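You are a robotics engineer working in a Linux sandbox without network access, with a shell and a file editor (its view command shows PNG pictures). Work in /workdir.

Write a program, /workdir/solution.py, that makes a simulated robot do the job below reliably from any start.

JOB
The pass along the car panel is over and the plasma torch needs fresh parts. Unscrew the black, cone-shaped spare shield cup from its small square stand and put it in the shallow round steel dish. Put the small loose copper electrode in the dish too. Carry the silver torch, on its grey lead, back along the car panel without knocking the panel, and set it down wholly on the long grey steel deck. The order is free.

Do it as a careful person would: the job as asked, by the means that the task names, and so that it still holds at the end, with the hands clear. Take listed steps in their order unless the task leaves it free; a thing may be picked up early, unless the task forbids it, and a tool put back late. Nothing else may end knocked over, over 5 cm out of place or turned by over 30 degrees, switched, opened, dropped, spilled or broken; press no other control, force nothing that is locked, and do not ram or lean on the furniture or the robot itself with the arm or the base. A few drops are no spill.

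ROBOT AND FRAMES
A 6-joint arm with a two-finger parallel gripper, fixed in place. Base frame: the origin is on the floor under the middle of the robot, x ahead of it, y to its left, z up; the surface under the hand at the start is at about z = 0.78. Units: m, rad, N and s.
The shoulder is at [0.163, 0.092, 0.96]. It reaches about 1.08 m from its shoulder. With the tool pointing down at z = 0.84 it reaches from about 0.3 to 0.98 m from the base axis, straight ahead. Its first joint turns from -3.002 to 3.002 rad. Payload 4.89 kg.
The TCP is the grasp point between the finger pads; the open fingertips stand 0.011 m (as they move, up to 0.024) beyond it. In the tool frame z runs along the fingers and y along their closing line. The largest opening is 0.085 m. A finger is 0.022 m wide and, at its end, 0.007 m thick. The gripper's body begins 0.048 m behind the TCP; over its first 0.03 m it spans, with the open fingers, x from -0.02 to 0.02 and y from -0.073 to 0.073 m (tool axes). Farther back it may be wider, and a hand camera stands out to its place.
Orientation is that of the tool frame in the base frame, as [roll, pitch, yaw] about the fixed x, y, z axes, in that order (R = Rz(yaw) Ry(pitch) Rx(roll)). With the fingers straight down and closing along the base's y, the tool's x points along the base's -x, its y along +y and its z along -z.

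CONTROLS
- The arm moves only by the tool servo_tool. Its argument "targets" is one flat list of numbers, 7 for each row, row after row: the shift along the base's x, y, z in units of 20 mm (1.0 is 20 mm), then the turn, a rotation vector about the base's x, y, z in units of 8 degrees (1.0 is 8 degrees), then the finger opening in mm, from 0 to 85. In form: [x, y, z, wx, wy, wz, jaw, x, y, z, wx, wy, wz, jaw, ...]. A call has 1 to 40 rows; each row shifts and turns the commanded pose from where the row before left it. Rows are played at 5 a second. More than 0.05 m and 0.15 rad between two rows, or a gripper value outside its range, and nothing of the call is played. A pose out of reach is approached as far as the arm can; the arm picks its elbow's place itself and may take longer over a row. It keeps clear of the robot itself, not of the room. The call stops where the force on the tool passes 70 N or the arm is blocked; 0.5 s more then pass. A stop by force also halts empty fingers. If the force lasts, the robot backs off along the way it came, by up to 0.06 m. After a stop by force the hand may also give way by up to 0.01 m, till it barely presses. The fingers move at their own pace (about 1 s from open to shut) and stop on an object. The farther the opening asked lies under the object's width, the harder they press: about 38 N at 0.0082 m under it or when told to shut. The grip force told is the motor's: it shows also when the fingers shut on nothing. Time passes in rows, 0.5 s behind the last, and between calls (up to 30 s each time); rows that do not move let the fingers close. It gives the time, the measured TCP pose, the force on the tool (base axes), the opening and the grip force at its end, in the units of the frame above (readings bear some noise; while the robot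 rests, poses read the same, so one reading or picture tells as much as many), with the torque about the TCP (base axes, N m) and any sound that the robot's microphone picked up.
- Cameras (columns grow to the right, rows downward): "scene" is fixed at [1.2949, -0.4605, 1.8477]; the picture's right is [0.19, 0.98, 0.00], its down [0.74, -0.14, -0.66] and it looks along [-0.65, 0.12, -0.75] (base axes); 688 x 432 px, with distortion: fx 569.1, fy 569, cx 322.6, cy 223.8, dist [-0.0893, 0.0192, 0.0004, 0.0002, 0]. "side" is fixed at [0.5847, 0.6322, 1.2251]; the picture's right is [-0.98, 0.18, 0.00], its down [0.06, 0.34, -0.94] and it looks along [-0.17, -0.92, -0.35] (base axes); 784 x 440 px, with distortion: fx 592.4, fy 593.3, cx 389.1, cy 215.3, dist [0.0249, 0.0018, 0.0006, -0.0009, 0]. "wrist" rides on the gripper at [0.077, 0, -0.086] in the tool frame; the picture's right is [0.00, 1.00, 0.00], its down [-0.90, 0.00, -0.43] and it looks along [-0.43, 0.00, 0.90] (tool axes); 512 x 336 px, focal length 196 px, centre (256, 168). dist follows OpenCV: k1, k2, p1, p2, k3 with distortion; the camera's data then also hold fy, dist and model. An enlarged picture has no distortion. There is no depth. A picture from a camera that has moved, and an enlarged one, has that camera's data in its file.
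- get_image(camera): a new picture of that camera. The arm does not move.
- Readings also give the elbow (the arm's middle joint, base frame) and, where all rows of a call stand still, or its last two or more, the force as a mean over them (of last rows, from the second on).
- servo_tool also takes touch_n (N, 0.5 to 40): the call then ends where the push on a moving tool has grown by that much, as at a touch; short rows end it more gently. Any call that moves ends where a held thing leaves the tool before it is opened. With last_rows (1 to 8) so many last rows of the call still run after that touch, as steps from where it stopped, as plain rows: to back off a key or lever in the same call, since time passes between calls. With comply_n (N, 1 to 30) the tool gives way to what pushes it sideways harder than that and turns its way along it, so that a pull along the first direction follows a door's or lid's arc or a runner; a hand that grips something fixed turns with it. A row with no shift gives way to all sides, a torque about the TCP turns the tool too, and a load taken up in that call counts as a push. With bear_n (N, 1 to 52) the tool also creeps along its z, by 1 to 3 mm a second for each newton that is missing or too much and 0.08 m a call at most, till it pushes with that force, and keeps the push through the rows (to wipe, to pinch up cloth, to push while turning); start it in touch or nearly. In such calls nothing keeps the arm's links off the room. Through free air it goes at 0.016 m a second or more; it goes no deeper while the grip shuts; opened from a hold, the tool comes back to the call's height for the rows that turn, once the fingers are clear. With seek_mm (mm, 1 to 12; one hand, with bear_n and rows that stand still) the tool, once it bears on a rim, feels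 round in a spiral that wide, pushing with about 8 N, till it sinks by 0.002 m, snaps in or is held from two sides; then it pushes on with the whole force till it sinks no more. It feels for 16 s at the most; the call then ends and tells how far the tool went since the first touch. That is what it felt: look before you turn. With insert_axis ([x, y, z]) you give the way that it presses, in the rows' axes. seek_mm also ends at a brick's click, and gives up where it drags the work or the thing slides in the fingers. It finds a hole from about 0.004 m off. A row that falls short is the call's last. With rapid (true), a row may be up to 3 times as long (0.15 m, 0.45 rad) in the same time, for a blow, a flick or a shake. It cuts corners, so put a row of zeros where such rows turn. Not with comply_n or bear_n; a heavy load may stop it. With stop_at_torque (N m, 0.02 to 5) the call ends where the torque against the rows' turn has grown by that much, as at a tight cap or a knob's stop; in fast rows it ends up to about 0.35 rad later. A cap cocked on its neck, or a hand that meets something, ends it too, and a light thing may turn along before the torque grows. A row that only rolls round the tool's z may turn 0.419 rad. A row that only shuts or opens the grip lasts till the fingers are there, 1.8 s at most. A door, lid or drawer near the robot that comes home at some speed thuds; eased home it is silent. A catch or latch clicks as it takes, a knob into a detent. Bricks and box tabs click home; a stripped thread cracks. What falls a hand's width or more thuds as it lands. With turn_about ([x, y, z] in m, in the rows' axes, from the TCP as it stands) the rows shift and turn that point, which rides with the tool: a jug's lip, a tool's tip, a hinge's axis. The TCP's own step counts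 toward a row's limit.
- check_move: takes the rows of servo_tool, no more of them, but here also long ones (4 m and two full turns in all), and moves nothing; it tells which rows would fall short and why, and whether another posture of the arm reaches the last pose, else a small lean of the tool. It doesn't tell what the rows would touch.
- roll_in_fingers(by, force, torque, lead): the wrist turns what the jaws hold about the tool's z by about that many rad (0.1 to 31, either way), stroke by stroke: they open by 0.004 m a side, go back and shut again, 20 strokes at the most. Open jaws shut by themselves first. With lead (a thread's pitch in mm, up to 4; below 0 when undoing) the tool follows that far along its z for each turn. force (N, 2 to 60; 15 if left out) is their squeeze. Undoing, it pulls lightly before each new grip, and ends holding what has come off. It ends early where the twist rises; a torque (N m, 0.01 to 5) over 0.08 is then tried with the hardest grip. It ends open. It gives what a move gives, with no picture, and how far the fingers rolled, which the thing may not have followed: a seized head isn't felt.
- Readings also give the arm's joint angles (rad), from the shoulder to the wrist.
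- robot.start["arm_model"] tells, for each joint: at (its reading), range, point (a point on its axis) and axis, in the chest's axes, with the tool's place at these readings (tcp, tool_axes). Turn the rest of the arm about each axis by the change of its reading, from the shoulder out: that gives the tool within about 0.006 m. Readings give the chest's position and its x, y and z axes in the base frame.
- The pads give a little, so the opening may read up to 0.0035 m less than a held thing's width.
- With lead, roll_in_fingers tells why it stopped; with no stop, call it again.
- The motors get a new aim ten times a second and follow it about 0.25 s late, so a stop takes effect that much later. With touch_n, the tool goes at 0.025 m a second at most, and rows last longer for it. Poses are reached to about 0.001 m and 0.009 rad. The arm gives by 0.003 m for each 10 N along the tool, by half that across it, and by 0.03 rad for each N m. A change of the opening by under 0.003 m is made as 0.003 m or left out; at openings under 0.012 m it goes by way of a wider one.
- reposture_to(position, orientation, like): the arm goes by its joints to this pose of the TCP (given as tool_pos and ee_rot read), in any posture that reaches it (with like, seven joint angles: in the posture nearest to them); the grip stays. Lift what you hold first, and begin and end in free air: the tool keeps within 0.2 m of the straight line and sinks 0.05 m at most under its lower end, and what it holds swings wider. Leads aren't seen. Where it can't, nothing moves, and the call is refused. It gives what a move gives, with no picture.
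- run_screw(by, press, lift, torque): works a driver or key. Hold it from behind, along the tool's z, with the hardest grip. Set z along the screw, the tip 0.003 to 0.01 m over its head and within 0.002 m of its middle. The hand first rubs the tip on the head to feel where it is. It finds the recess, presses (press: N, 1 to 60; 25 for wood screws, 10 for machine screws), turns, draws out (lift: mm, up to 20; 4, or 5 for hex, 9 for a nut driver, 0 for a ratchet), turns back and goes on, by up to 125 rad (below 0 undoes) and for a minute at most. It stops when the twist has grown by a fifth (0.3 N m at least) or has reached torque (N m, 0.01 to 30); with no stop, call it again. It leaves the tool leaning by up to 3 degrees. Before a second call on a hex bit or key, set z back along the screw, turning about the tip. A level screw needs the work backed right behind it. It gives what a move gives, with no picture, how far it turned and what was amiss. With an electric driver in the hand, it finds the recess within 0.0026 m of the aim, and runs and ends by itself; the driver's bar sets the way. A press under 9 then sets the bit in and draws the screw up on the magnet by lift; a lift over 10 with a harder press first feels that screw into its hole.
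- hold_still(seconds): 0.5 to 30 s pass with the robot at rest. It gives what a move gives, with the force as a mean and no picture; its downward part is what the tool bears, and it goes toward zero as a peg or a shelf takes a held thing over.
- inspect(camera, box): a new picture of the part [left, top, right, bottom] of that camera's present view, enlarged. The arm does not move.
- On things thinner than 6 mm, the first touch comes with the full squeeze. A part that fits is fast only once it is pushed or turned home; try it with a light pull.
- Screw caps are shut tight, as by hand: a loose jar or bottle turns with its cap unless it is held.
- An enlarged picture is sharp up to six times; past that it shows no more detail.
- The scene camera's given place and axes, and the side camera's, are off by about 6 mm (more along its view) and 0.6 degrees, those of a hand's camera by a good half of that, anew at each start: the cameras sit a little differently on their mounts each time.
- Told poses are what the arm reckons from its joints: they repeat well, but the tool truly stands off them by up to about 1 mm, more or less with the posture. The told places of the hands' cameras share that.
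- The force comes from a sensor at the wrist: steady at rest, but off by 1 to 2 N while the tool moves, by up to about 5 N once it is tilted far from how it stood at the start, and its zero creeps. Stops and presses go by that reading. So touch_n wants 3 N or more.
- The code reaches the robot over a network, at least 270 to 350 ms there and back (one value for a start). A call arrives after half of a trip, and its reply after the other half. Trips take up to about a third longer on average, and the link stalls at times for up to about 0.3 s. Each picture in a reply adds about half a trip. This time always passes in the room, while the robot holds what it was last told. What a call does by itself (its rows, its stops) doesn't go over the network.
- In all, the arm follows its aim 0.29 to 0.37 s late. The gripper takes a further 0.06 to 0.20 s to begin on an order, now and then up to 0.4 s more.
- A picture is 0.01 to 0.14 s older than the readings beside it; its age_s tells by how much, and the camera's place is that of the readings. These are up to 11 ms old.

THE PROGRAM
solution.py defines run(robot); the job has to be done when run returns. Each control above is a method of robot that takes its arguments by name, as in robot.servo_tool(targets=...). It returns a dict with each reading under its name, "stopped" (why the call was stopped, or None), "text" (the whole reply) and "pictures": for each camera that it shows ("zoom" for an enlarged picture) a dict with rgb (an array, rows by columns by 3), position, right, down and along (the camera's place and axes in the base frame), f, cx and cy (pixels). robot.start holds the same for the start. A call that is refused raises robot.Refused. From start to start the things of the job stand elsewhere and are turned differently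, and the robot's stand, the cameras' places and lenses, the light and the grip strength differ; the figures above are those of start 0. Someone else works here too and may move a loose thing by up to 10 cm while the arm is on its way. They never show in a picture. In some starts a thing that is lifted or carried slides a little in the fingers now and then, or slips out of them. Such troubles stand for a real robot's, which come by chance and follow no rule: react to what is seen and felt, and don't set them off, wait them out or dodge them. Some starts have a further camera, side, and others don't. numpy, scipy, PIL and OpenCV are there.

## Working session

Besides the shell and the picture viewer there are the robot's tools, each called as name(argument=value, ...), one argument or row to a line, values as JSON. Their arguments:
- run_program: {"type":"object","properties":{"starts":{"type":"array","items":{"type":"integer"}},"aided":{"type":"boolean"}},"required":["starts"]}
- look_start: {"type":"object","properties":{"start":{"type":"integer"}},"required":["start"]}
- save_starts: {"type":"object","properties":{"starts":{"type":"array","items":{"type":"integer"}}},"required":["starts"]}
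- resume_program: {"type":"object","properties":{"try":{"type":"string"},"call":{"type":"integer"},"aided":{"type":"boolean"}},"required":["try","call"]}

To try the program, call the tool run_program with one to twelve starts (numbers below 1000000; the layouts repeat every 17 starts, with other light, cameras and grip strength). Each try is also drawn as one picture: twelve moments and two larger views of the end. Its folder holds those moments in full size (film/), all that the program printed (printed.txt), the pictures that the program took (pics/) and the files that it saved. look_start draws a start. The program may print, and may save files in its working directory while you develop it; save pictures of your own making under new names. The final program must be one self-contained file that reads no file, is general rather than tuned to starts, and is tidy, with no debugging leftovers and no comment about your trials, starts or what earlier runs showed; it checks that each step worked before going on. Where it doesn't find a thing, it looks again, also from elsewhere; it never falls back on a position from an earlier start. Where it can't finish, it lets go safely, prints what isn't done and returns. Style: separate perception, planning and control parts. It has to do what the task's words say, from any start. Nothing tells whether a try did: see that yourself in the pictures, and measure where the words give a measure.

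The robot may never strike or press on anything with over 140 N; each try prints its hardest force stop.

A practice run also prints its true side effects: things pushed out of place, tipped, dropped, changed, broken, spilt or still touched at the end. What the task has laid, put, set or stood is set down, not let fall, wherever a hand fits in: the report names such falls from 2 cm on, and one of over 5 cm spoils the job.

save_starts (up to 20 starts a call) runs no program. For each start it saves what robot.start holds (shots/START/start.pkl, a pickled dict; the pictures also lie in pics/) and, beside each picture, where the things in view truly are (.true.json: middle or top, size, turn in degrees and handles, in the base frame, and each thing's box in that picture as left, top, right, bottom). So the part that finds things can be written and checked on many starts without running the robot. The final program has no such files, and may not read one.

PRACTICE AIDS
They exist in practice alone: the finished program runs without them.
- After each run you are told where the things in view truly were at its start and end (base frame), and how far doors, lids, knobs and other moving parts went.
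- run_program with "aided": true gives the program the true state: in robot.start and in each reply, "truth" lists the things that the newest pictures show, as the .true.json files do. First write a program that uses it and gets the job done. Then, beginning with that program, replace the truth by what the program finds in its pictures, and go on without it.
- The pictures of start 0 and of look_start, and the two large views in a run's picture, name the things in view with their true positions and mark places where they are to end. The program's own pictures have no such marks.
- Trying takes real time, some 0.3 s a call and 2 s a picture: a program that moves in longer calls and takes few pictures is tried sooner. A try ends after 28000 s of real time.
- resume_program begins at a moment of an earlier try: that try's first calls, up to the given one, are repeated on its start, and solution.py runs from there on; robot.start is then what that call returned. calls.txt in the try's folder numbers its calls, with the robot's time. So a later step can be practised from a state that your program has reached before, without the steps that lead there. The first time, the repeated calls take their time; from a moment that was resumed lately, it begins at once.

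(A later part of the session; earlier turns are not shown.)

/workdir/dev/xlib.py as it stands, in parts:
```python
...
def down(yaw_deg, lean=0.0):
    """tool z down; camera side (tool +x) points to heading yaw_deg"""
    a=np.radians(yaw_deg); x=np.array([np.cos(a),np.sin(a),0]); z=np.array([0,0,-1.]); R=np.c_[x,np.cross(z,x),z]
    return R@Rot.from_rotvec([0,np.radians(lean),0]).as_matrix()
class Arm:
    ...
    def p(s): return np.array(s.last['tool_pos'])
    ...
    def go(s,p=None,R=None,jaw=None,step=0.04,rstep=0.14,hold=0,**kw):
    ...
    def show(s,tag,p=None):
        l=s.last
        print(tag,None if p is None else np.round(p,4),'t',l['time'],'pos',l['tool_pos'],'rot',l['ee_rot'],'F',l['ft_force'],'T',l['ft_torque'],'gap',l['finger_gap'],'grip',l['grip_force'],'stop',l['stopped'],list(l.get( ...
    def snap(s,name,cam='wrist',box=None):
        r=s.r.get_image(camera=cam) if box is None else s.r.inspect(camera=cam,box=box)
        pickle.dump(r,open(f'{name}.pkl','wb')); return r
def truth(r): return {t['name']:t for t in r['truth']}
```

View /workdir/dev/a.png

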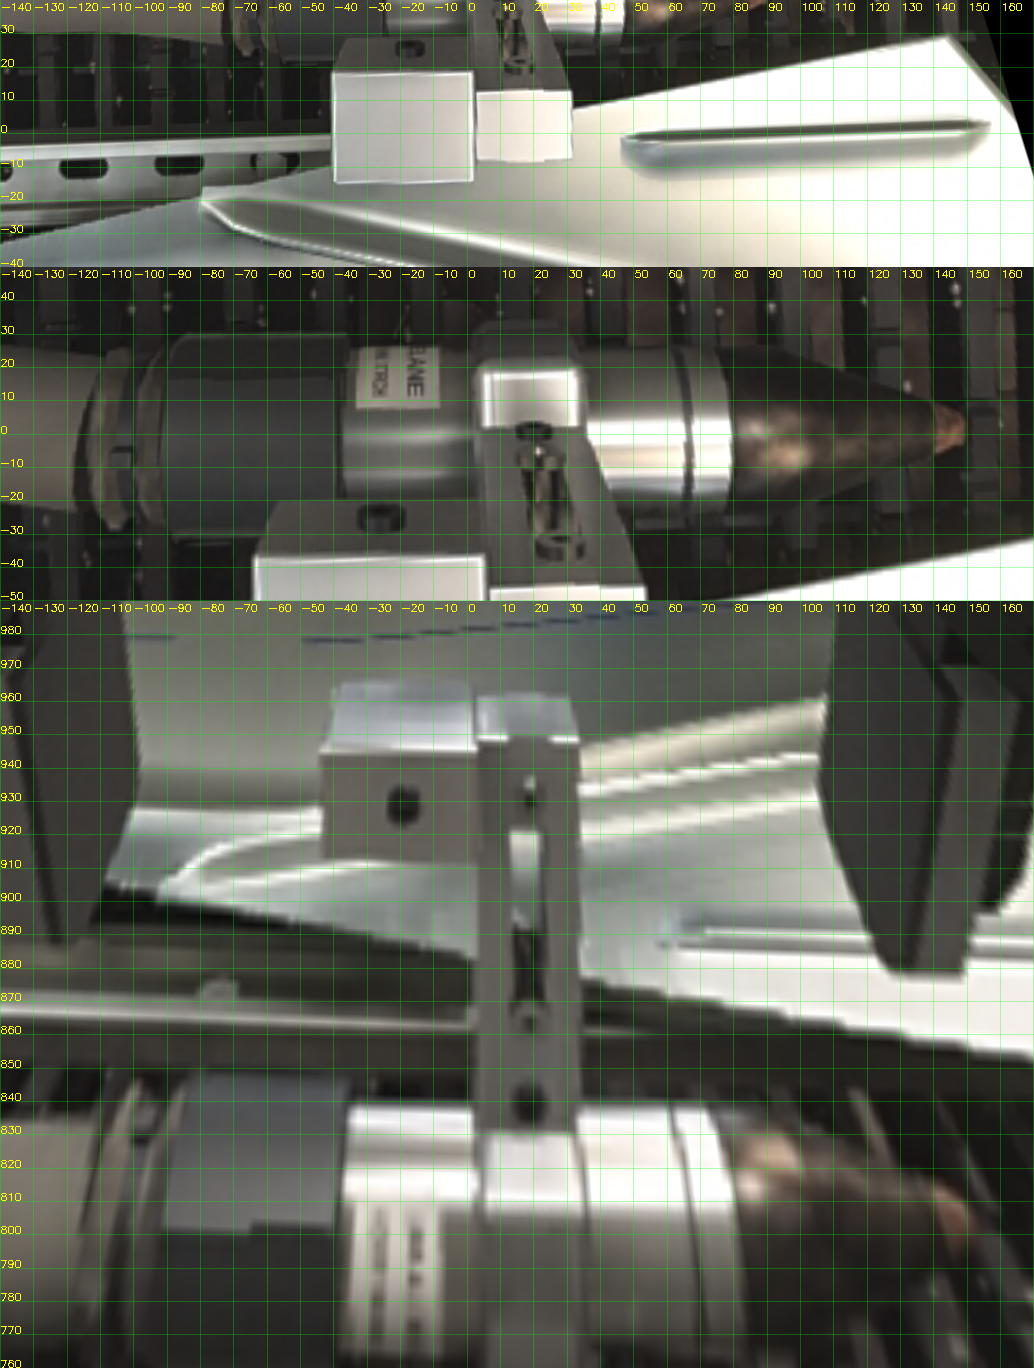

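View /workdir/dev/b.png

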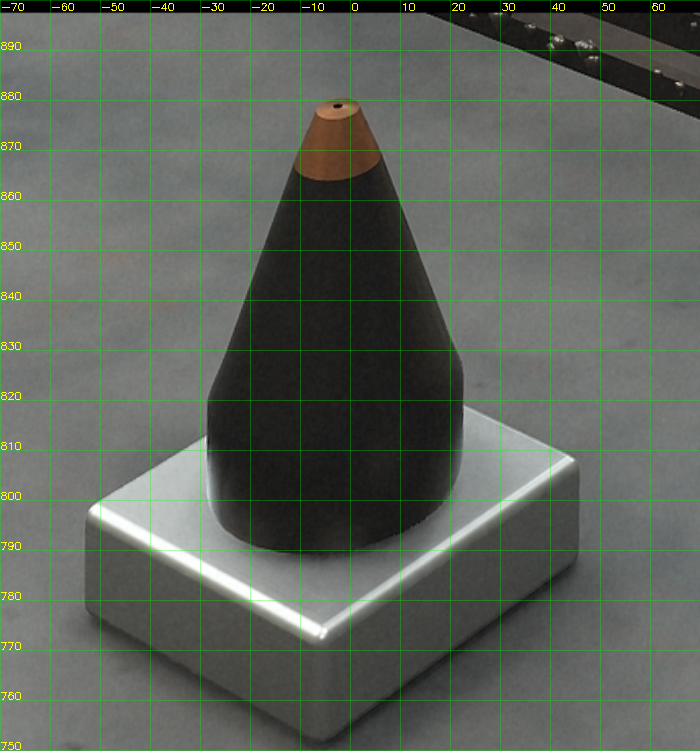

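```bash
cd /workdir; cat dev/xlib.py > solution.py; cat >> solution.py <<'E'
def tr(r,*names):
    T=truth(r) if 'truth' in r else {}
    for n in names:
        if n in T: print('   TRUE',n,T[n]['centre'],T[n].get('yaw'),T[n].get('tilt'),T[n].get('foot_top_z'))
def run(robot):
    a=Arm(robot); T=truth(robot.start)
    c=np.array(T['spare shield cup']['centre'])
    a.go([c[0],c[1],0.95],down(180),hold=2)
    a.go([c[0],c[1],0.90],down(180),jaw=70,hold=2)
    a.go([c[0],c[1],0.832],down(180),touch_n=6,hold=2)
    tr(a.snap('c1'),'spare shield cup')
    a.snap('c1s','side',[200,235,330,370])
    a.go(jaw=0,hold=3)
    a.snap('c2s','side',[200,235,330,370])
    for k in range(5):
        a.last=robot.roll_in_fingers(by=-6.3,force=25,torque=1.5,lead=-2); print(a.last['text'].split('\n')[0], [l for l in a.last['text'].split('\n') if 'joint angles' not in l and 'chest' not in l and 'elbow' not in l]); print(list(a.last))
        tr(a.snap(f'c3s{k}','side',[200,235,330,370]),'spare shield cup','left cup stand')
        tr(a.snap(f'c3{k}'),'spare shield cup','left cup stand')
        if a.last['grip_force']>5: break
E
```

```text
(no output)
```

run_program(
  starts=[0],
  aided=true,
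)

```text
start 0: the program ran to its end; ended at 40 s after 10 calls; force stops 0; side effects: cup peg was pushed out of place; cup peg/cap is still touched; picture: runs/003_start0/film.png
truly, at the start (base frame, m): left cup stand middle [0.624, -0.083, 0.797], turned 135.0 degrees; spare shield cup middle [0.624, -0.083, 0.84], turned 135.0 degrees; steel parts dish middle [0.481, 0.054, 0.801], turned -135.0 degrees; spare electrode middle [0.789, -0.247, 0.785], turned -92.0 degrees; plasma torch middle [0.227, -0.636, 0.871], turned 133.0 degrees; steel deck top [1.068, -0.502, 0.78], turned 135.0 degrees; near right strap nut middle [0.527, -0.465, 0.812], turned 135.0 degrees; near right strap middle [0.554, -0.466, 0.805], turned to -0.0 degrees (shut 0.0, open 50.0); shield cup middle [0.309, -0.558, 0.809], turned 133.0 degrees
truly, at the end (base frame, m): left cup stand middle [0.624, -0.083, 0.801], turned 77.0 degrees; spare shield cup middle [0.624, -0.083, 0.844], turned 78.0 degrees; steel parts dish middle [0.481, 0.054, 0.801], turned -135.0 degrees; spare electrode middle [0.789, -0.247, 0.785], turned -92.0 degrees; plasma torch middle [0.227, -0.636, 0.871], turned 133.0 degrees; steel deck top [1.068, -0.502, 0.78], turned 135.0 degrees; tape measure middle [0.571, 0.154, 0.813], turned -145.0 degrees; near right strap middle [0.554, -0.466, 0.805], turned to -0.0 degrees (shut 0.0, open 50.0); near right strap nut middle [0.527, -0.465, 0.812], turned 135.0 degrees
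truly, parts that move: near right strap turns from 0 (shut) to 50 (open) degrees: -0 at the start, -0 to -0 on the way, -0 at the end
go [ 0.624 -0.083  0.95 ] t 2.9 pos [0.6245, -0.0833, 0.9506] rot [-3.142, 0.0, 3.142] F [-0.8, -1.3, 1.0] T [0.18, -0.14, 0.02] gap 0.085 grip 0.0 stop None []
go [ 0.624 -0.083  0.9  ] t 4.7 pos [0.6238, -0.0834, 0.8997] rot [-3.142, 0.0, 3.142] F [-0.7, -0.7, 1.6] T [0.07, -0.1, 0.0] gap 0.0706 grip 0.1 stop None []
go [ 0.624 -0.083  0.832] t 8.9 pos [0.6241, -0.0829, 0.8321] rot [-3.142, 0.0, 3.142] F [-0.4, -0.9, 1.6] T [0.12, -0.05, 0.0] gap 0.0706 grip 0.2 stop None []
   TRUE spare shield cup [0.624, -0.083, 0.84] 135.0 0 [0.802, 0.877]
go [ 0.6241 -0.0829  0.8321] t 12.4 pos [0.6242, -0.0829, 0.8322] rot [-3.142, 0.0, 3.142] F [-0.1, -0.8, 1.9] T [0.11, 0.0, 0.01] gap 0.0495 grip 36.8 stop None []
time: 38.5 ['time: 38.5', 'tool_pos: [0.6236, -0.0825, 0.8368]', 'ee_rot: [3.138, 0.004, -0.878]', 'ft_force: [-0.2, -0.8, -3.9]', 'ft_torque: [0.12, -0.03, 0.0]', 'finger_gap: 0.0488', 'grip_force: 36.2', 'fingers rolled: -5.411', 'strokes: 3', 'stopped: it has come off its thread and is still held']
['stopped', 'text', 'time', 'tool_pos', 'ee_rot', 'ft_force', 'ft_torque', 'finger_gap', 'grip_force', 'joint angles', 'elbow', 'chest position', 'chest axes', 'fingers rolled', 'strokes', 'truth', 'pictures']
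   TRUE spare shield cup [0.624, -0.083, 0.844] 78.0 0 [0.807, 0.881]
   TRUE left cup stand [0.624, -0.083, 0.801] 77.0 0 [0.784, 0.818]
   TRUE spare shield cup [0.624, -0.083, 0.844] 78.0 0 [0.807, 0.881]
   TRUE left cup stand [0.624, -0.083, 0.801] 77.0 0 [0.784, 0.818]
```

```bash
cd /workdir; cat >> dev/xlib.py <<'E'
def tr(r,*names):
    T=truth(r) if 'truth' in r else {}
    for n in names:
        if n in T: print('   TRUE',n,T[n]['centre'],T[n].get('yaw'),T[n].get('tilt'),T[n].get('foot_top_z'))
def extra(r):
    print('      ',[l for l in r['text'].split('\n') if l.split(':')[0] not in ('time','tool_pos','ee_rot','ft_force','ft_torque','finger_gap','grip_force','joint angles','elbow','chest position','chest axes')])
def rows(a,rs,**kw):
    a.last=a.r.servo_tool(targets=[float(v) for r in rs for v in r],**kw); a.show('rows'); extra(a.last); return a.last
E
cat dev/xlib.py > solution.py; cat >> solution.py <<'E'
def run(robot):
    a=Arm(robot); T=truth(robot.start)
    c=np.array(T['spare shield cup']['centre'])
    a.go([c[0],c[1],0.95],down(135),hold=2)
    a.go([c[0],c[1],0.90],down(135),jaw=70,hold=2)
    a.go([c[0],c[1],0.832],down(135),touch_n=6,hold=2)
    a.go(jaw=0,hold=3)
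    N=('spare shield cup','left cup stand')
    tr(rows(a,[[0]*7]*10,bear_n=40),*N)
    for k in range(8):
        tr(rows(a,[[0,0,0,0,0,0.15,0]]*4,bear_n=40),*N)
    a.snap('c2s','side',[200,235,330,370])
    tr(a.snap('c2'),*N)
E
```

```text
(no output)
```

run_program(
  starts=[0],
  aided=true,
)

```text
start 0: the program ran to its end; ended at 31 s after 15 calls; force stops 0; side effects: cup peg/cap is still touched; picture: runs/004_start0/film.png
truly, at the start (base frame, m): left cup stand middle [0.624, -0.083, 0.797], turned 135.0 degrees; spare shield cup middle [0.624, -0.083, 0.84], turned 135.0 degrees; steel parts dish middle [0.481, 0.054, 0.801], turned -135.0 degrees; spare electrode middle [0.789, -0.247, 0.785], turned -92.0 degrees; plasma torch middle [0.227, -0.636, 0.871], turned 133.0 degrees; steel deck top [1.068, -0.502, 0.78], turned 135.0 degrees; near right strap nut middle [0.527, -0.465, 0.812], turned 135.0 degrees; near right strap middle [0.554, -0.466, 0.805], turned to -0.0 degrees (shut 0.0, open 50.0); shield cup middle [0.309, -0.558, 0.809], turned 133.0 degrees
truly, at the end (base frame, m): left cup stand middle [0.625, -0.083, 0.797], turned 136.0 degrees; spare shield cup middle [0.625, -0.083, 0.84], turned 173.0 degrees; steel parts dish middle [0.481, 0.054, 0.801], turned -135.0 degrees; spare electrode middle [0.789, -0.247, 0.785], turned -92.0 degrees; plasma torch middle [0.227, -0.636, 0.871], turned 133.0 degrees; steel deck top [1.068, -0.502, 0.78], turned 135.0 degrees; tape measure middle [0.571, 0.154, 0.813], turned -145.0 degrees; near right strap middle [0.554, -0.466, 0.805], turned to -0.0 degrees (shut 0.0, open 50.0); near right strap nut middle [0.527, -0.465, 0.812], turned 135.0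 degrees
truly, parts that move: near right strap turns from 0 (shut) to 50 (open) degrees: -0 at the start, -0 to -0 on the way, -0 at the end
7.1 stop None []
       ["joints allow a turn about the tool's z of: [2.793, -3.142]"]
   TRUE spare shield cup [0.625, -0.083, 0.84] 144.0 0 [0.802, 0.877]
   TRUE left cup stand [0.625, -0.083, 0.797] 135.0 0 [0.78, 0.814]
rows None t 20.1 pos [0.625, -0.0834, 0.8287] rot [3.14, 0.002, 2.599] F [-5.6, -1.0, 39.1] T [0.29, 0.33, -0.23] gap 0.0488 grip 37.0 stop None []
       ["joints allow a turn about the tool's z of: [2.793, -3.142]"]
   TRUE spare shield cup [0.625, -0.083, 0.84] 149.0 0 [0.802, 0.877]
   TRUE left cup stand [0.625, -0.083, 0.797] 135.0 0 [0.78, 0.814]
rows None t 21.9 pos [0.6251, -0.0834, 0.8287] rot [3.14, 0.002, 2.679] F [-4.8, -1.3, 39.5] T [0.35, 0.44, -0.16] gap 0.0488 grip 37.2 stop None []
       ["joints allow a turn about the tool's z of: [2.967, -2.967]"]
   TRUE spare shield cup [0.625, -0.083, 0.84] 154.0 0 [0.802, 0.877]
   TRUE left cup stand [0.625, -0.083, 0.797] 135.0 0 [0.78, 0.814]
rows None t 23.7 pos [0.6252, -0.0834, 0.8287] rot [3.14, 0.002, 2.772] F [-5.4, 1.6, 39.6] T [0.3, 0.26, -0.12] gap 0.0488 grip 37.2 stop None []
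       ["joints allow a turn about the tool's z of: [2.967, -2.967]"]
   TRUE spare shield cup [0.625, -0.083, 0.84] 159.0 0 [0.802, 0.877]
   TRUE left cup stand [0.625, -0.083, 0.797] 135.0 0 [0.78, 0.814]
rows None t 25.6 pos [0.6254, -0.0834, 0.8287] rot [3.14, 0.002, 2.854] F [-3.8, 1.9, 40.1] T [0.19, 0.07, -0.05] gap 0.0488 grip 36.9 stop None []
       ["joints allow a turn about the tool's z of: [3.142, -2.967]"]
   TRUE spare shield cup [0.625, -0.083, 0.84] 163.0 0 [0.803, 0.877]
   TRUE left cup stand [0.625, -0.083, 0.797] 135.0 0 [0.78, 0.814]
rows None t 27.4 pos [0.6255, -0.0834, 0.8288] rot [3.14, 0.002, 2.939] F [-4.5, 2.9, 40.8] T [0.06, -0.03, -0.06] gap 0.0488 grip 37.0 stop None []
       ["joints allow a turn about the tool's z of: [3.142, -2.793]"]
   TRUE spare shield cup [0.625, -0.083, 0.84] 168.0 0 [0.803, 0.877]
   TRUE left cup stand [0.625, -0.083, 0.797] 135.0 0 [0.78, 0.814]
rows None t 29.3 pos [0.6255, -0.0834, 0.8288] rot [3.14, 0.002, 3.021] F [-4.1, 1.8, 40.4] T [0.21, 0.04, -0.06] gap 0.0488 grip 36.5 stop None []
       ["joints allow a turn about the tool's z of: [3.316, -2.793]"]
   TRUE spare shield cup [0.625, -0.083, 0.84] 173.0 0 [0.803, 0.877]
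   TRUE left cup stand [0.625, -0.083, 0.797] 135.0 0 [0.78, 0.814]
   TRUE spare shield cup [0.625, -0.083, 0.84] 173.0 0 [0.803, 0.877]
   TRUE left cup stand [0.625, -0.083, 0.797] 136.0 0 [0.78, 0.814]
```

```bash
cd /workdir; cat runs/004*/printed.txt
```

```text
go [ 0.624 -0.083  0.95 ] t 2.9 pos [0.6246, -0.0833, 0.9506] rot [-3.141, 0.005, 2.356] F [-0.9, -1.5, 0.9] T [0.21, -0.16, 0.02] gap 0.085 grip 0.1 stop None []
go [ 0.624 -0.083  0.9  ] t 4.7 pos [0.6236, -0.0834, 0.8995] rot [-3.138, -0.002, 2.356] F [-0.7, -0.7, 1.7] T [0.08, -0.1, 0.0] gap 0.0706 grip 0.1 stop None []
go [ 0.624 -0.083  0.832] t 8.9 pos [0.6239, -0.0832, 0.8324] rot [3.138, -0.007, 2.356] F [-0.3, -1.1, 1.8] T [0.14, -0.06, 0.01] gap 0.0706 grip 0.0 stop None []
go [ 0.6239 -0.0832  0.8324] t 11.4 pos [0.6241, -0.0832, 0.8326] rot [3.137, -0.004, 2.356] F [-0.5, -1.4, 0.9] T [0.19, -0.06, 0.02] gap 0.0488 grip 37.5 stop None []
rows None t 14.4 pos [0.6247, -0.0835, 0.8287] rot [3.14, 0.0, 2.356] F [-7.1, -0.1, 40.9] T [0.08, 0.2, 0.02] gap 0.0488 grip 37.2 stop None []
       ['mean force: [-5.59, -0.11, 31.87]', "joints allow a turn about the tool's z of: [2.618, -3.316]"]
   TRUE spare shield cup [0.624, -0.083, 0.84] 135.0 0 [0.802, 0.877]
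   TRUE left cup stand [0.624, -0.083, 0.797] 135.0 0 [0.78, 0.814]
rows None t 16.3 pos [0.6248, -0.0835, 0.8287] rot [3.14, 0.002, 2.431] F [-6.2, -0.5, 39.3] T [0.24, 0.25, -0.32] gap 0.0488 grip 37.7 stop None []
       ["joints allow a turn about the tool's z of: [2.618, -3.316]"]
   TRUE spare shield cup [0.624, -0.083, 0.84] 139.0 0 [0.802, 0.877]
   TRUE left cup stand [0.624, -0.083, 0.797] 135.0 0 [0.78, 0.814]
rows None t 18.1 pos [0.6249, -0.0834, 0.8287] rot [3.14, 0.001, 2.51] F [-6.5, -0.7, 41.1] T [0.29, 0.29, -0.28] gap 0.0488 grip 37.1 stop None []
       ["joints allow a turn about the tool's z of: [2.793, -3.142]"]
   TRUE spare shield cup [0.625, -0.083, 0.84] 144.0 0 [0.802, 0.877]
   TRUE left cup stand [0.625, -0.083, 0.797] 135.0 0 [0.78, 0.814]
rows None t 20.1 pos [0.625, -0.0834, 0.8287] rot [3.14, 0.002, 2.599] F [-5.6, -1.0, 39.1] T [0.29, 0.33, -0.23] gap 0.0488 grip 37.0 stop None []
       ["joints allow a turn about the tool's z of: [2.793, -3.142]"]
   TRUE spare shield cup [0.625, -0.083, 0.84] 149.0 0 [0.802, 0.877]
   TRUE left cup stand [0.625, -0.083, 0.797] 135.0 0 [0.78, 0.814]
rows None t 21.9 pos [0.6251, -0.0834, 0.8287] rot [3.14, 0.002, 2.679] F [-4.8, -1.3, 39.5] T [0.35, 0.44, -0.16] gap 0.0488 grip 37.2 stop None []
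       ["joints allow a turn about the tool's z of: [2.967, -2.967]"]
   TRUE spare shield cup [0.625, -0.083, 0.84] 154.0 0 [0.802, 0.877]
   TRUE left cup stand [0.625, -0.083, 0.797] 135.0 0 [0.78, 0.814]
rows None t 23.7 pos [0.6252, -0.0834, 0.8287] rot [3.14, 0.002, 2.772] F [-5.4, 1.6, 39.6] T [0.3, 0.26, -0.12] gap 0.0488 grip 37.2 stop None []
       ["joints allow a turn about the tool's z of: [2.967, -2.967]"]
   TRUE spare shield cup [0.625, -0.083, 0.84] 159.0 0 [0.802, 0.877]
   TRUE left cup stand [0.625, -0.083, 0.797] 135.0 0 [0.78, 0.814]
rows None t 25.6 pos [0.6254, -0.0834, 0.8287] rot [3.14, 0.002, 2.854] F [-3.8, 1.9, 40.1] T [0.19, 0.07, -0.05] gap 0.0488 grip 36.9 stop None []
       ["joints allow a turn about the tool's z of: [3.142, -2.967]"]
   TRUE spare shield cup [0.625, -0.083, 0.84] 163.0 0 [0.803, 0.877]
   TRUE left cup stand [0.625, -0.083, 0.797] 135.0 0 [0.78, 0.814]
rows None t 27.4 pos [0.6255, -0.0834, 0.8288] rot [3.14, 0.002, 2.939] F [-4.5, 2.9, 40.8] T [0.06, -0.03, -0.06] gap 0.0488 grip 37.0 stop None []
       ["joints allow a turn about the tool's z of: [3.142, -2.793]"]
   TRUE spare shield cup [0.625, -0.083, 0.84] 168.0 0 [0.803, 0.877]
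   TRUE left cup stand [0.625, -0.083, 0.797] 135.0 0 [0.78, 0.814]
rows None t 29.3 pos [0.6255, -0.0834, 0.8288] rot [3.14, 0.002, 3.021] F [-4.1, 1.8, 40.4] T [0.21, 0.04, -0.06] gap 0.0488 grip 36.5 stop None []
       ["joints allow a turn about the tool's z of: [3.316, -2.793]"]
   TRUE spare shield cup [0.625, -0.083, 0.84] 173.0 0 [0.803, 0.877]
   TRUE left cup stand [0.625, -0.083, 0.797] 135.0 0 [0.78, 0.814]
   TRUE spare shield cup [0.625, -0.083, 0.84] 173.0 0 [0.803, 0.877]
   TRUE left cup stand [0.625, -0.083, 0.797] 136.0 0 [0.78, 0.814]
```

```bash
cd /workdir; cat > dev/x1.py <<'E'
def brief(a,tag):
    l=a.last; T=truth(l)
    print(tag,'t',l['time'],'z',l['tool_pos'][2],'j6',l['joint angles'][6],'F',l['ft_force'],'Tz',l['ft_torque'][2],'gap',l['finger_gap'],l['stopped'],'|',*[(T[n]['centre'],T[n]['yaw'],T[n]['tilt']) for n in ('spare shield cup','left cup stand') if n in T], l.get('sound',''))
def sv(a,rs,**kw):
    a.last=a.r.servo_tool(targets=[float(v) for r in rs for v in r],**kw)
def run(robot):
    a=Arm(robot); T=truth(robot.start); a.show=lambda *k:None
    c=np.array(T['spare shield cup']['centre'])
    a.go([c[0],c[1],0.95],down(90),hold=2)
    a.go([c[0],c[1],0.90],down(20),jaw=70,hold=2)
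    z=0.832
    a.go([c[0],c[1],z],down(20),touch_n=6,hold=2)
    a.snap('c0')
    for s in range(4):
        a.go(jaw=0,hold=3); brief(a,'grip')
        sv(a,[[0]*7]*8,bear_n=40 if s==0 else 20); brief(a,'bear')
        z0=a.p[2]
        for k in range(6):
            sv(a,[[0,0,0,0,0,1,0]]*6,bear_n=40 if s==0 else 20); brief(a,'turn')
        z+=a.p[2]-z0
        a.go([c[0],c[1],z],hold=2); brief(a,'ease')
        a.go(jaw=70,hold=3); brief(a,'open')
        a.snap(f'cs{s}','side',[200,235,330,370])
        sv(a,[[0,0,0,0,0,-3*0.99,70]]*12); a.go([c[0],c[1],z],down(20),hold=2); brief(a,'back')
        a.snap(f'c{s+1}')
E
cat dev/xlib.py dev/x1.py > solution.py
```

```text
(no output)
```

run_program(
  starts=[0],
  aided=true,
)

```text
start 0: the program ran to its end; ended at 130 s after 60 calls; force stops 0; side effects: cup peg/cap is still touched; picture: runs/005_start0/film.png
truly, at the start (base frame, m): left cup stand middle [0.624, -0.083, 0.797], turned 135.0 degrees; spare shield cup middle [0.624, -0.083, 0.84], turned 135.0 degrees; steel parts dish middle [0.481, 0.054, 0.801], turned -135.0 degrees; spare electrode middle [0.789, -0.247, 0.785], turned -92.0 degrees; plasma torch middle [0.227, -0.636, 0.871], turned 133.0 degrees; steel deck top [1.068, -0.502, 0.78], turned 135.0 degrees; near right strap nut middle [0.527, -0.465, 0.812], turned 135.0 degrees; near right strap middle [0.554, -0.466, 0.805], turned to -0.0 degrees (shut 0.0, open 50.0); shield cup middle [0.309, -0.558, 0.809], turned 133.0 degrees
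truly, at the end (base frame, m): left cup stand middle [0.624, -0.083, 0.797], turned 134.0 degrees; spare shield cup middle [0.624, -0.083, 0.84], turned 159.0 degrees; steel parts dish middle [0.481, 0.054, 0.801], turned -135.0 degrees; spare electrode middle [0.789, -0.247, 0.785], turned -92.0 degrees; plasma torch middle [0.227, -0.636, 0.871], turned 133.0 degrees; steel deck top [1.068, -0.502, 0.78], turned 135.0 degrees; tape measure middle [0.571, 0.154, 0.813], turned -145.0 degrees; near right strap middle [0.554, -0.466, 0.805], turned to -0.0 degrees (shut 0.0, open 50.0); near right strap nut middle [0.527, -0.465, 0.812], turned 135.0 degrees
truly, parts that move: near right strap turns from 0 (shut) to 50 (open) degrees: -0 at the start, -0 to -0 on the way, -0 at the end
.8305 j6 -0.935 F [-6.7, -1.7, 20.6] Tz -0.05 gap 0.0488 None | ([0.623, -0.083, 0.841], -19.0, 0) ([0.623, -0.083, 0.797], 134.0, 0) 
turn t 86.8 z 0.831 j6 -1.772 F [-4.7, -4.4, 19.8] Tz -0.04 gap 0.0488 None | ([0.623, -0.083, 0.841], 28.0, 0) ([0.623, -0.083, 0.797], 134.0, 0) 
turn t 89.1 z 0.8309 j6 -2.608 F [-0.6, -1.4, 19.5] Tz -0.05 gap 0.0488 None | ([0.623, -0.083, 0.841], 76.0, 0) ([0.623, -0.083, 0.797], 134.0, 0) 
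ease t 90.9 z 0.831 j6 -2.609 F [0.4, -5.1, 10.0] Tz 0.0 gap 0.0488 None | ([0.623, -0.082, 0.841], 77.0, 0) ([0.623, -0.082, 0.797], 134.0, 0) 
open t 93.5 z 0.831 j6 -2.609 F [-0.3, -0.5, 1.1] Tz -0.01 gap 0.0706 None | ([0.623, -0.082, 0.841], 77.0, 0) ([0.623, -0.082, 0.797], 134.0, 0) 
back t 99.3 z 0.8331 j6 2.409 F [0.2, -0.9, 0.6] Tz -0.01 gap 0.0706 None | ([0.623, -0.082, 0.84], 159.0, 0) ([0.623, -0.082, 0.797], 134.0, 0) 
grip t 102.4 z 0.8332 j6 2.407 F [0.0, -0.6, 0.8] Tz -0.01 gap 0.0499 None | ([0.624, -0.083, 0.84], 159.0, 0) ([0.624, -0.083, 0.797], 134.0, 0) 
bear t 105.0 z 0.8331 j6 2.407 F [-4.2, 1.2, 19.7] Tz -0.01 gap 0.0499 None | ([0.624, -0.083, 0.84], 159.0, 0) ([0.624, -0.083, 0.797], 134.0, 0) 
turn t 107.3 z 0.8329 j6 1.576 F [-4.3, 1.8, 19.8] Tz -0.05 gap 0.0499 None | ([0.624, -0.083, 0.84], -154.0, 0) ([0.624, -0.083, 0.797], 134.0, 0) 
turn t 109.6 z 0.8322 j6 0.737 F [-4.9, 0.3, 19.7] Tz -0.05 gap 0.0499 None | ([0.624, -0.083, 0.84], -106.0, 0) ([0.624, -0.083, 0.797], 134.0, 0) 
turn t 111.8 z 0.8315 j6 -0.106 F [-0.7, 0.7, 19.0] Tz -0.04 gap 0.0499 None | ([0.624, -0.083, 0.84], -58.0, 0) ([0.624, -0.083, 0.797], 134.0, 0) 
turn t 114.1 z 0.8311 j6 -0.939 F [-1.7, -0.2, 19.2] Tz -0.05 gap 0.0499 None | ([0.624, -0.083, 0.841], -11.0, 0) ([0.624, -0.083, 0.797], 134.0, 0) 
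turn t 116.5 z 0.8298 j6 -1.778 F [-1.3, 0.4, 19.8] Tz -0.04 gap 0.0495 None | ([0.624, -0.083, 0.841], 36.0, 0) ([0.624, -0.083, 0.797], 134.0, 0) 
turn t 118.8 z 0.83 j6 -2.615 F [-4.7, 0.5, 20.1] Tz -0.04 gap 0.0495 None | ([0.624, -0.083, 0.841], 84.0, 0) ([0.624, -0.083, 0.797], 134.0, 0) 
ease t 120.4 z 0.83 j6 -2.616 F [-3.2, -0.2, 15.4] Tz -0.04 gap 0.0495 None | ([0.624, -0.083, 0.841], 84.0, 0) ([0.624, -0.083, 0.797], 134.0, 0) 
open t 123.1 z 0.8301 j6 -2.616 F [-0.2, -1.5, 0.8] Tz 0.0 gap 0.0698 None | ([0.624, -0.083, 0.841], 84.0, 0) ([0.624, -0.083, 0.797], 134.0, 0) 
back t 128.8 z 0.8291 j6 2.407 F [0.4, -0.6, 5.7] Tz 0.05 gap 0.0698 None | ([0.624, -0.083, 0.84], 159.0, 0) ([0.624, -0.083, 0.797], 134.0, 0)
```

```bash
cd /workdir; head -n 34 runs/005*/printed.txt
```

```text
grip t 14.2 z 0.8324 j6 2.412 F [-0.9, -0.6, 0.7] Tz 0.0 gap 0.0499 None | ([0.624, -0.083, 0.84], 135.0, 0) ([0.624, -0.083, 0.797], 135.0, 0) 
bear t 16.8 z 0.8285 j6 2.412 F [-5.3, 2.5, 38.7] Tz 0.03 gap 0.0499 None | ([0.624, -0.083, 0.84], 135.0, 0) ([0.624, -0.083, 0.797], 135.0, 0) 
turn t 19.1 z 0.8287 j6 1.578 F [-5.2, 2.4, 39.0] Tz -0.08 gap 0.0499 None | ([0.625, -0.083, 0.84], -177.0, 0) ([0.625, -0.083, 0.797], 135.0, 0) 
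turn t 21.4 z 0.8291 j6 0.737 F [-8.5, 1.8, 40.1] Tz -0.05 gap 0.0499 None | ([0.625, -0.083, 0.84], -129.0, 0) ([0.625, -0.083, 0.797], 135.0, 0) 
turn t 23.6 z 0.8293 j6 -0.101 F [-9.4, 2.3, 39.7] Tz -0.05 gap 0.0499 None | ([0.625, -0.083, 0.84], -81.0, 0) ([0.625, -0.083, 0.797], 135.0, 0) 
turn t 25.9 z 0.8293 j6 -0.939 F [-9.3, 0.4, 39.1] Tz -0.05 gap 0.0499 None | ([0.625, -0.083, 0.84], -33.0, 0) ([0.625, -0.083, 0.797], 135.0, 0) 
turn t 28.1 z 0.8298 j6 -1.777 F [-6.5, -0.3, 40.5] Tz -0.05 gap 0.0499 None | ([0.625, -0.083, 0.841], 15.0, 0) ([0.625, -0.083, 0.797], 135.0, 0) 
turn t 30.4 z 0.8298 j6 -2.613 F [-2.5, -0.8, 40.2] Tz -0.07 gap 0.0499 None | ([0.625, -0.083, 0.841], 63.0, 0) ([0.625, -0.083, 0.797], 135.0, 0) 
ease t 32.0 z 0.8298 j6 -2.615 F [5.4, -2.6, 29.2] Tz -0.03 gap 0.0499 None | ([0.625, -0.083, 0.841], 63.0, 0) ([0.625, -0.083, 0.797], 135.0, 0) 
open t 34.7 z 0.8301 j6 -2.615 F [-0.5, -0.1, 1.5] Tz -0.01 gap 0.0698 None | ([0.625, -0.083, 0.841], 63.0, 0) ([0.625, -0.083, 0.797], 135.0, 0) 
back t 40.4 z 0.8286 j6 2.414 F [5.0, -1.3, 18.9] Tz 0.18 gap 0.0698 None | ([0.623, -0.083, 0.84], 135.0, 0) ([0.623, -0.083, 0.797], 133.0, 0) 
grip t 43.4 z 0.8287 j6 2.417 F [3.7, -2.9, 18.1] Tz 0.04 gap 0.0499 None | ([0.623, -0.083, 0.84], 135.0, 0) ([0.623, -0.083, 0.797], 133.0, 0) 
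bear t 46.0 z 0.8287 j6 2.417 F [3.1, -2.6, 20.5] Tz 0.03 gap 0.0499 None | ([0.623, -0.083, 0.84], 135.0, 0) ([0.623, -0.083, 0.797], 133.0, 0) 
turn t 48.3 z 0.8291 j6 1.585 F [1.8, -0.3, 18.3] Tz -0.05 gap 0.0499 None | ([0.622, -0.083, 0.84], -177.0, 0) ([0.622, -0.083, 0.797], 134.0, 0) 
turn t 50.6 z 0.8293 j6 0.747 F [1.6, -0.4, 22.4] Tz -0.04 gap 0.0499 None | ([0.622, -0.083, 0.84], -129.0, 0) ([0.622, -0.083, 0.797], 134.0, 0) 
turn t 52.8 z 0.8293 j6 -0.087 F [-1.6, -3.4, 22.3] Tz -0.05 gap 0.0499 None | ([0.622, -0.083, 0.84], -81.0, 0) ([0.622, -0.083, 0.797], 134.0, 0) 
turn t 55.1 z 0.8295 j6 -0.932 F [-1.4, -2.6, 19.2] Tz -0.05 gap 0.0499 None | ([0.622, -0.083, 0.84], -33.0, 0) ([0.622, -0.083, 0.797], 134.0, 0) 
turn t 57.4 z 0.8297 j6 -1.768 F [3.1, -3.0, 21.5] Tz -0.04 gap 0.0499 None | ([0.622, -0.083, 0.841], 15.0, 0) ([0.622, -0.083, 0.797], 134.0, 0) 
turn t 59.7 z 0.83 j6 -2.601 F [1.0, -2.5, 18.6] Tz -0.04 gap 0.0499 None | ([0.622, -0.083, 0.841], 63.0, 0) ([0.622, -0.083, 0.797], 134.0, 0) 
ease t 61.4 z 0.83 j6 -2.604 F [-3.3, -4.8, 10.3] Tz 0.04 gap 0.0499 None | ([0.622, -0.082, 0.841], 63.0, 0) ([0.622, -0.083, 0.797], 134.0, 0) 
open t 64.1 z 0.8301 j6 -2.604 F [-0.6, -0.7, 1.0] Tz 0.0 gap 0.0698 None | ([0.622, -0.082, 0.841], 63.0, 0) ([0.622, -0.082, 0.797], 134.0, 0) 
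back t 69.8 z 0.8321 j6 2.41 F [0.0, -1.5, 0.3] Tz -0.01 gap 0.0698 None | ([0.622, -0.082, 0.84], 152.0, 0) ([0.622, -0.082, 0.797], 134.0, 0) 
grip t 72.8 z 0.8323 j6 2.41 F [-0.2, -1.4, 0.6] Tz -0.01 gap 0.0491 None | ([0.622, -0.082, 0.84], 152.0, 0) ([0.622, -0.082, 0.797], 134.0, 0) 
bear t 75.5 z 0.8305 j6 2.405 F [-4.0, 0.8, 18.0] Tz 0.16 gap 0.0491 None | ([0.622, -0.082, 0.84], 151.0, 0) ([0.622, -0.082, 0.797], 134.0, 0) 
turn t 77.8 z 0.8301 j6 1.578 F [-5.7, 4.0, 20.1] Tz -0.05 gap 0.0488 None | ([0.623, -0.082, 0.84], -163.0, 0) ([0.623, -0.082, 0.797], 134.0, 0) 
turn t 80.1 z 0.8301 j6 0.742 F [-7.6, 3.7, 20.5] Tz -0.04 gap 0.0488 None | ([0.623, -0.083, 0.84], -115.0, 0) ([0.623, -0.083, 0.797], 134.0, 0) 
turn t 82.3 z 0.8305 j6 -0.098 F [-6.9, 2.0, 20.5] Tz -0.04 gap 0.0488 None | ([0.623, -0.083, 0.84], -67.0, 0) ([0.623, -0.083, 0.797], 134.0, 0) 
turn t 84.6 z 0.8305 j6 -0.935 F [-6.7, -1.7, 20.6] Tz -0.05 gap 0.0488 None | ([0.623, -0.083, 0.841], -19.0, 0) ([0.623, -0.083, 0.797], 134.0, 0) 
turn t 86.8 z 0.831 j6 -1.772 F [-4.7, -4.4, 19.8] Tz -0.04 gap 0.0488 None | ([0.623, -0.083, 0.841], 28.0, 0) ([0.623, -0.083, 0.797], 134.0, 0) 
turn t 89.1 z 0.8309 j6 -2.608 F [-0.6, -1.4, 19.5] Tz -0.05 gap 0.0488 None | ([0.623, -0.083, 0.841], 76.0, 0) ([0.623, -0.083, 0.797], 134.0, 0) 
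ease t 90.9 z 0.831 j6 -2.609 F [0.4, -5.1, 10.0] Tz 0.0 gap 0.0488 None | ([0.623, -0.082, 0.841], 77.0, 0) ([0.623, -0.082, 0.797], 134.0, 0) 
open t 93.5 z 0.831 j6 -2.609 F [-0.3, -0.5, 1.1] Tz -0.01 gap 0.0706 None | ([0.623, -0.082, 0.841], 77.0, 0) ([0.623, -0.082, 0.797], 134.0, 0) 
back t 99.3 z 0.8331 j6 2.409 F [0.2, -0.9, 0.6] Tz -0.01 gap 0.0706 None | ([0.623, -0.082, 0.84], 159.0, 0) ([0.623, -0.082, 0.797], 134.0, 0) 
grip t 102.4 z 0.8332 j6 2.407 F [0.0, -0.6, 0.8] Tz -0.01 gap 0.0499 None | ([0.624, -0.083, 0.84], 159.0, 0) ([0.624, -0.083, 0.797], 134.0, 0) 
```

```bash
cd /workdir; python3 - <<'E'
s=open('dev/x1.py').read()
s=s[:s.index('    for s in range(4):')]+'''    for s in range(8):
        a.go(jaw=0,hold=3); brief(a,'grip')
        n=40 if s==0 else 15
        sv(a,[[0]*7]*8,bear_n=n); brief(a,'bear')
        for k in range(3):
            sv(a,[[0,0,0,0,0,2,0]]*6,bear_n=n); brief(a,'turn')
        z=a.p[2]+0.003
        sv(a,[[0,0,n*0.0003/0.02/2,0,0,0,0]]*2+[[0]*7]*3); brief(a,'ease')
        sv(a,[[0,0,0.002/0.02,0,0,0,0]]+[[0]*7]*3); brief(a,'pull')
        sv(a,[[0,0,0.002/0.02,0,0,0,0]]+[[0]*7]*3); brief(a,'pull')
        if a.last['ft_force'][2]>-1.5: break
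        sv(a,[[0,0,-0.004/0.02,0,0,0,0]]+[[0]*7]*3); brief(a,'down')
        a.go(jaw=70,hold=3)
        a.go([c[0],c[1],z+0.008])
        sv(a,[[0,0,0,0,0,-3*0.99,70]]*12); a.go([c[0],c[1],z],down(20),hold=2); brief(a,'back')
    a.go(a.p+[0,0,.04],step=0.005,hold=3); brief(a,'lift')
    a.snap(f'cs{s}','side',[200,200,330,370]); a.snap('cw')
'''
open('dev/x1.py','w').write(s)
E
cat dev/xlib.py dev/x1.py > solution.py
```

```text
(no output)
```

run_program(
  starts=[0],
  aided=true,
)

```text
start 0: the program ran to its end; ended at 34 s after 15 calls; force stops 0; side effects: cup peg was pushed out of place; cup peg/cap is still touched; picture: runs/006_start0/film.png
truly, at the start (base frame, m): left cup stand middle [0.624, -0.083, 0.797], turned 135.0 degrees; spare shield cup middle [0.624, -0.083, 0.84], turned 135.0 degrees; steel parts dish middle [0.481, 0.054, 0.801], turned -135.0 degrees; spare electrode middle [0.789, -0.247, 0.785], turned -92.0 degrees; plasma torch middle [0.227, -0.636, 0.871], turned 133.0 degrees; steel deck top [1.068, -0.502, 0.78], turned 135.0 degrees; near right strap nut middle [0.527, -0.465, 0.812], turned 135.0 degrees; near right strap middle [0.554, -0.466, 0.805], turned to -0.0 degrees (shut 0.0, open 50.0); shield cup middle [0.309, -0.558, 0.809], turned 133.0 degrees
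truly, at the end (base frame, m): left cup stand middle [0.624, -0.082, 0.836], turned 135.0 degrees; spare shield cup middle [0.624, -0.082, 0.88], turned 63.0 degrees; steel parts dish middle [0.481, 0.054, 0.801], turned -135.0 degrees; spare electrode middle [0.789, -0.247, 0.785], turned -92.0 degrees; plasma torch middle [0.227, -0.636, 0.871], turned 133.0 degrees; steel deck top [1.068, -0.502, 0.78], turned 135.0 degrees; tape measure middle [0.571, 0.154, 0.813], turned -145.0 degrees; near right strap middle [0.554, -0.466, 0.805], turned to -0.0 degrees (shut 0.0, open 50.0); near right strap nut middle [0.527, -0.465, 0.812], turned 135.0 degrees
truly, parts that move: near right strap turns from 0 (shut) to 50 (open) degrees: -0 at the start, -0 to -0 on the way, -0 at the end
grip t 14.2 z 0.8324 j6 2.412 F [-0.9, -0.6, 0.7] Tz 0.0 gap 0.0499 None | ([0.624, -0.083, 0.84], 135.0, 0) ([0.624, -0.083, 0.797], 135.0, 0) 
bear t 16.8 z 0.8285 j6 2.412 F [-5.3, 2.5, 38.7] Tz 0.03 gap 0.0499 None | ([0.624, -0.083, 0.84], 135.0, 0) ([0.624, -0.083, 0.797], 135.0, 0) 
turn t 19.2 z 0.8291 j6 0.737 F [-9.0, 3.0, 42.2] Tz -0.06 gap 0.0499 None | ([0.625, -0.083, 0.84], -129.0, 0) ([0.625, -0.083, 0.797], 135.0, 0) 
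turn t 21.4 z 0.8293 j6 -0.939 F [-8.5, 1.9, 42.6] Tz -0.04 gap 0.0499 None | ([0.625, -0.083, 0.84], -33.0, 0) ([0.625, -0.083, 0.797], 135.0, 0) 
turn t 23.7 z 0.8297 j6 -2.608 F [-7.0, -0.3, 40.9] Tz -0.06 gap 0.0499 None | ([0.625, -0.083, 0.841], 62.0, 0) ([0.625, -0.083, 0.797], 135.0, 0) 
ease t 25.7 z 0.8298 j6 -2.616 F [-0.9, -2.8, 12.3] Tz -0.05 gap 0.0499 None | ([0.625, -0.083, 0.841], 63.0, 0) ([0.625, -0.083, 0.797], 135.0, 0) 
pull t 27.6 z 0.8299 j6 -2.616 F [0.0, -3.1, 7.5] Tz -0.04 gap 0.0499 None | ([0.625, -0.083, 0.841], 63.0, 0) ([0.625, -0.083, 0.797], 135.0, 0) 
pull t 29.4 z 0.8299 j6 -2.618 F [1.6, -0.9, 3.5] Tz -0.03 gap 0.0499 None | ([0.625, -0.083, 0.841], 63.0, 0) ([0.625, -0.083, 0.797], 135.0, 0) 
lift t 32.9 z 0.8691 j6 -2.616 F [-0.8, -0.8, -4.4] Tz -0.02 gap 0.0499 None | ([0.624, -0.082, 0.88], 63.0, 0) ([0.624, -0.082, 0.836], 135.0, 0)
```

```bash
cd /workdir; head -n -18 runs/006*/printed.txt
```

```text
(no output)
```

```bash
cd /workdir; python3 - <<'E'
s=open('dev/x1.py').read()
s=s.replace("sv(a,[[0,0,n*0.0003/0.02/2,0,0,0,0]]*2+[[0]*7]*3); brief(a,'ease')","""for _ in range(3):
            e=a.last['ft_force'][2]-1.0
            if e<1: break
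            sv(a,[[0,0,e*0.0004/0.02/2,0,0,0,0]]*2+[[0]*7]*3); brief(a,'ease')""")
s=s.replace("""        sv(a,[[0,0,0.002/0.02,0,0,0,0]]+[[0]*7]*3); brief(a,'pull')
        sv(a,[[0,0,0.002/0.02,0,0,0,0]]+[[0]*7]*3); brief(a,'pull')
""","""        sv(a,[[0,0,0.003/0.02,0,0,0,0]]+[[0]*7]*3); brief(a,'pull')
""").replace("-0.004/0.02","-0.003/0.02")
open('dev/x1.py','w').write(s)
E
cat dev/xlib.py dev/x1.py > solution.py
```

```text
(no output)
```

run_program(
  starts=[0],
  aided=true,
)

```text
start 0: the program ran to its end; ended at 36 s after 15 calls; force stops 0; side effects: cup peg was pushed out of place; cup peg/cap is still touched; picture: runs/007_start0/film.png
truly, at the start (base frame, m): left cup stand middle [0.624, -0.083, 0.797], turned 135.0 degrees; spare shield cup middle [0.624, -0.083, 0.84], turned 135.0 degrees; steel parts dish middle [0.481, 0.054, 0.801], turned -135.0 degrees; spare electrode middle [0.789, -0.247, 0.785], turned -92.0 degrees; plasma torch middle [0.227, -0.636, 0.871], turned 133.0 degrees; steel deck top [1.068, -0.502, 0.78], turned 135.0 degrees; near right strap nut middle [0.527, -0.465, 0.812], turned 135.0 degrees; near right strap middle [0.554, -0.466, 0.805], turned to -0.0 degrees (shut 0.0, open 50.0); shield cup middle [0.309, -0.558, 0.809], turned 133.0 degrees
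truly, at the end (base frame, m): left cup stand middle [0.624, -0.082, 0.839], turned 135.0 degrees; spare shield cup middle [0.624, -0.082, 0.883], turned 63.0 degrees; steel parts dish middle [0.481, 0.054, 0.801], turned -135.0 degrees; spare electrode middle [0.789, -0.247, 0.785], turned -92.0 degrees; plasma torch middle [0.227, -0.636, 0.871], turned 133.0 degrees; steel deck top [1.068, -0.502, 0.78], turned 135.0 degrees; tape measure middle [0.571, 0.154, 0.813], turned -145.0 degrees; near right strap middle [0.554, -0.466, 0.805], turned to -0.0 degrees (shut 0.0, open 50.0); near right strap nut middle [0.527, -0.465, 0.812], turned 135.0 degrees
truly, parts that move: near right strap turns from 0 (shut) to 50 (open) degrees: -0 at the start, -0 to -0 on the way, -0 at the end
grip t 14.2 z 0.8324 j6 2.412 F [-0.9, 0.2, 0.6] Tz 0.01 gap 0.0499 None | ([0.624, -0.083, 0.84], 135.0, 0) ([0.624, -0.083, 0.797], 135.0, 0) 
bear t 16.8 z 0.8285 j6 2.41 F [-5.6, 2.7, 39.0] Tz 0.04 gap 0.0499 None | ([0.624, -0.083, 0.84], 135.0, 0) ([0.624, -0.083, 0.797], 135.0, 0) 
turn t 19.1 z 0.8289 j6 0.735 F [-8.4, 6.0, 42.4] Tz -0.06 gap 0.0499 None | ([0.625, -0.083, 0.84], -129.0, 0) ([0.625, -0.083, 0.797], 135.0, 0) 
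turn t 21.4 z 0.8294 j6 -0.935 F [-9.1, -1.0, 42.2] Tz -0.04 gap 0.0499 None | ([0.625, -0.083, 0.84], -34.0, 0) ([0.625, -0.083, 0.797], 135.0, 0) 
turn t 23.8 z 0.8297 j6 -2.611 F [-6.9, -0.7, 41.0] Tz -0.06 gap 0.0499 None | ([0.625, -0.083, 0.841], 63.0, 0) ([0.625, -0.083, 0.797], 135.0, 0) 
ease t 25.9 z 0.83 j6 -2.616 F [1.4, -1.4, 3.7] Tz -0.02 gap 0.0499 None | ([0.624, -0.082, 0.841], 63.0, 0) ([0.624, -0.082, 0.797], 135.0, 0) 
ease t 27.9 z 0.8298 j6 -2.616 F [-2.1, -1.1, 1.0] Tz 0.0 gap 0.0499 None | ([0.624, -0.082, 0.841], 63.0, 0) ([0.624, -0.082, 0.797], 135.0, 0) 
pull t 30.7 z 0.8331 j6 -2.616 F [-0.2, -0.6, 0.4] Tz -0.01 gap 0.0499 None | ([0.624, -0.082, 0.844], 63.0, 0) ([0.624, -0.082, 0.8], 135.0, 0) 
lift t 35.2 z 0.8725 j6 -2.616 F [-0.7, -1.2, -3.3] Tz -0.02 gap 0.0499 None | ([0.624, -0.082, 0.883], 63.0, 0) ([0.624, -0.082, 0.84], 135.0, 0)
```

```bash
cd /workdir; head -n -17 runs/007*/printed.txt | cut -c1-170
```

```text
(no output)
```

```bash
cd /workdir; python3 - <<'E'
s=open('dev/x1.py').read()
s=s.replace("""        sv(a,[[0,0,0.003/0.02,0,0,0,0]]+[[0]*7]*3); brief(a,'pull')
        if a.last['ft_force'][2]>-1.5: break
        sv(a,[[0,0,-0.003/0.02,0,0,0,0]]+[[0]*7]*3); brief(a,'down')
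""","""        if s<2:
            a.last=robot.hold_still(seconds=1); brief(a,'hold'); extra(a.last)
            sv(a,[[0,0,0.003/0.02,0,0,0,0]]+[[0]*7]*3); brief(a,'pull'); extra(a.last)
            a.last=robot.hold_still(seconds=1); brief(a,'hold'); extra(a.last)
            sv(a,[[0,0,0.003/0.02,0,0,0,0]]+[[0]*7]*3); brief(a,'pull'); extra(a.last)
            a.last=robot.hold_still(seconds=1); brief(a,'hold'); extra(a.last)
            sv(a,[[0,0,-0.003/0.02,0,0,0,0]]*2+[[0]*7]*3); brief(a,'down')
        if s==7: break
""")
s=s.replace("""        for k in range(3):
            sv(a,[[0,0,0,0,0,2,0]]*6,bear_n=n); brief(a,'turn')""","""        for k in range(2):
            sv(a,[[0,0,0,0,0,2,0]]*9,bear_n=n); brief(a,'turn'); extra(a.last) if 'sound' in a.last['text'] else 0""")
s=s.replace("""; brief(a,'ease')""","").replace("; brief(a,'bear')","").replace("; brief(a,'back')","")
open('dev/x1.py','w').write(s)
E
cat dev/xlib.py dev/x1.py > solution.py
```

```text
(no output)
```

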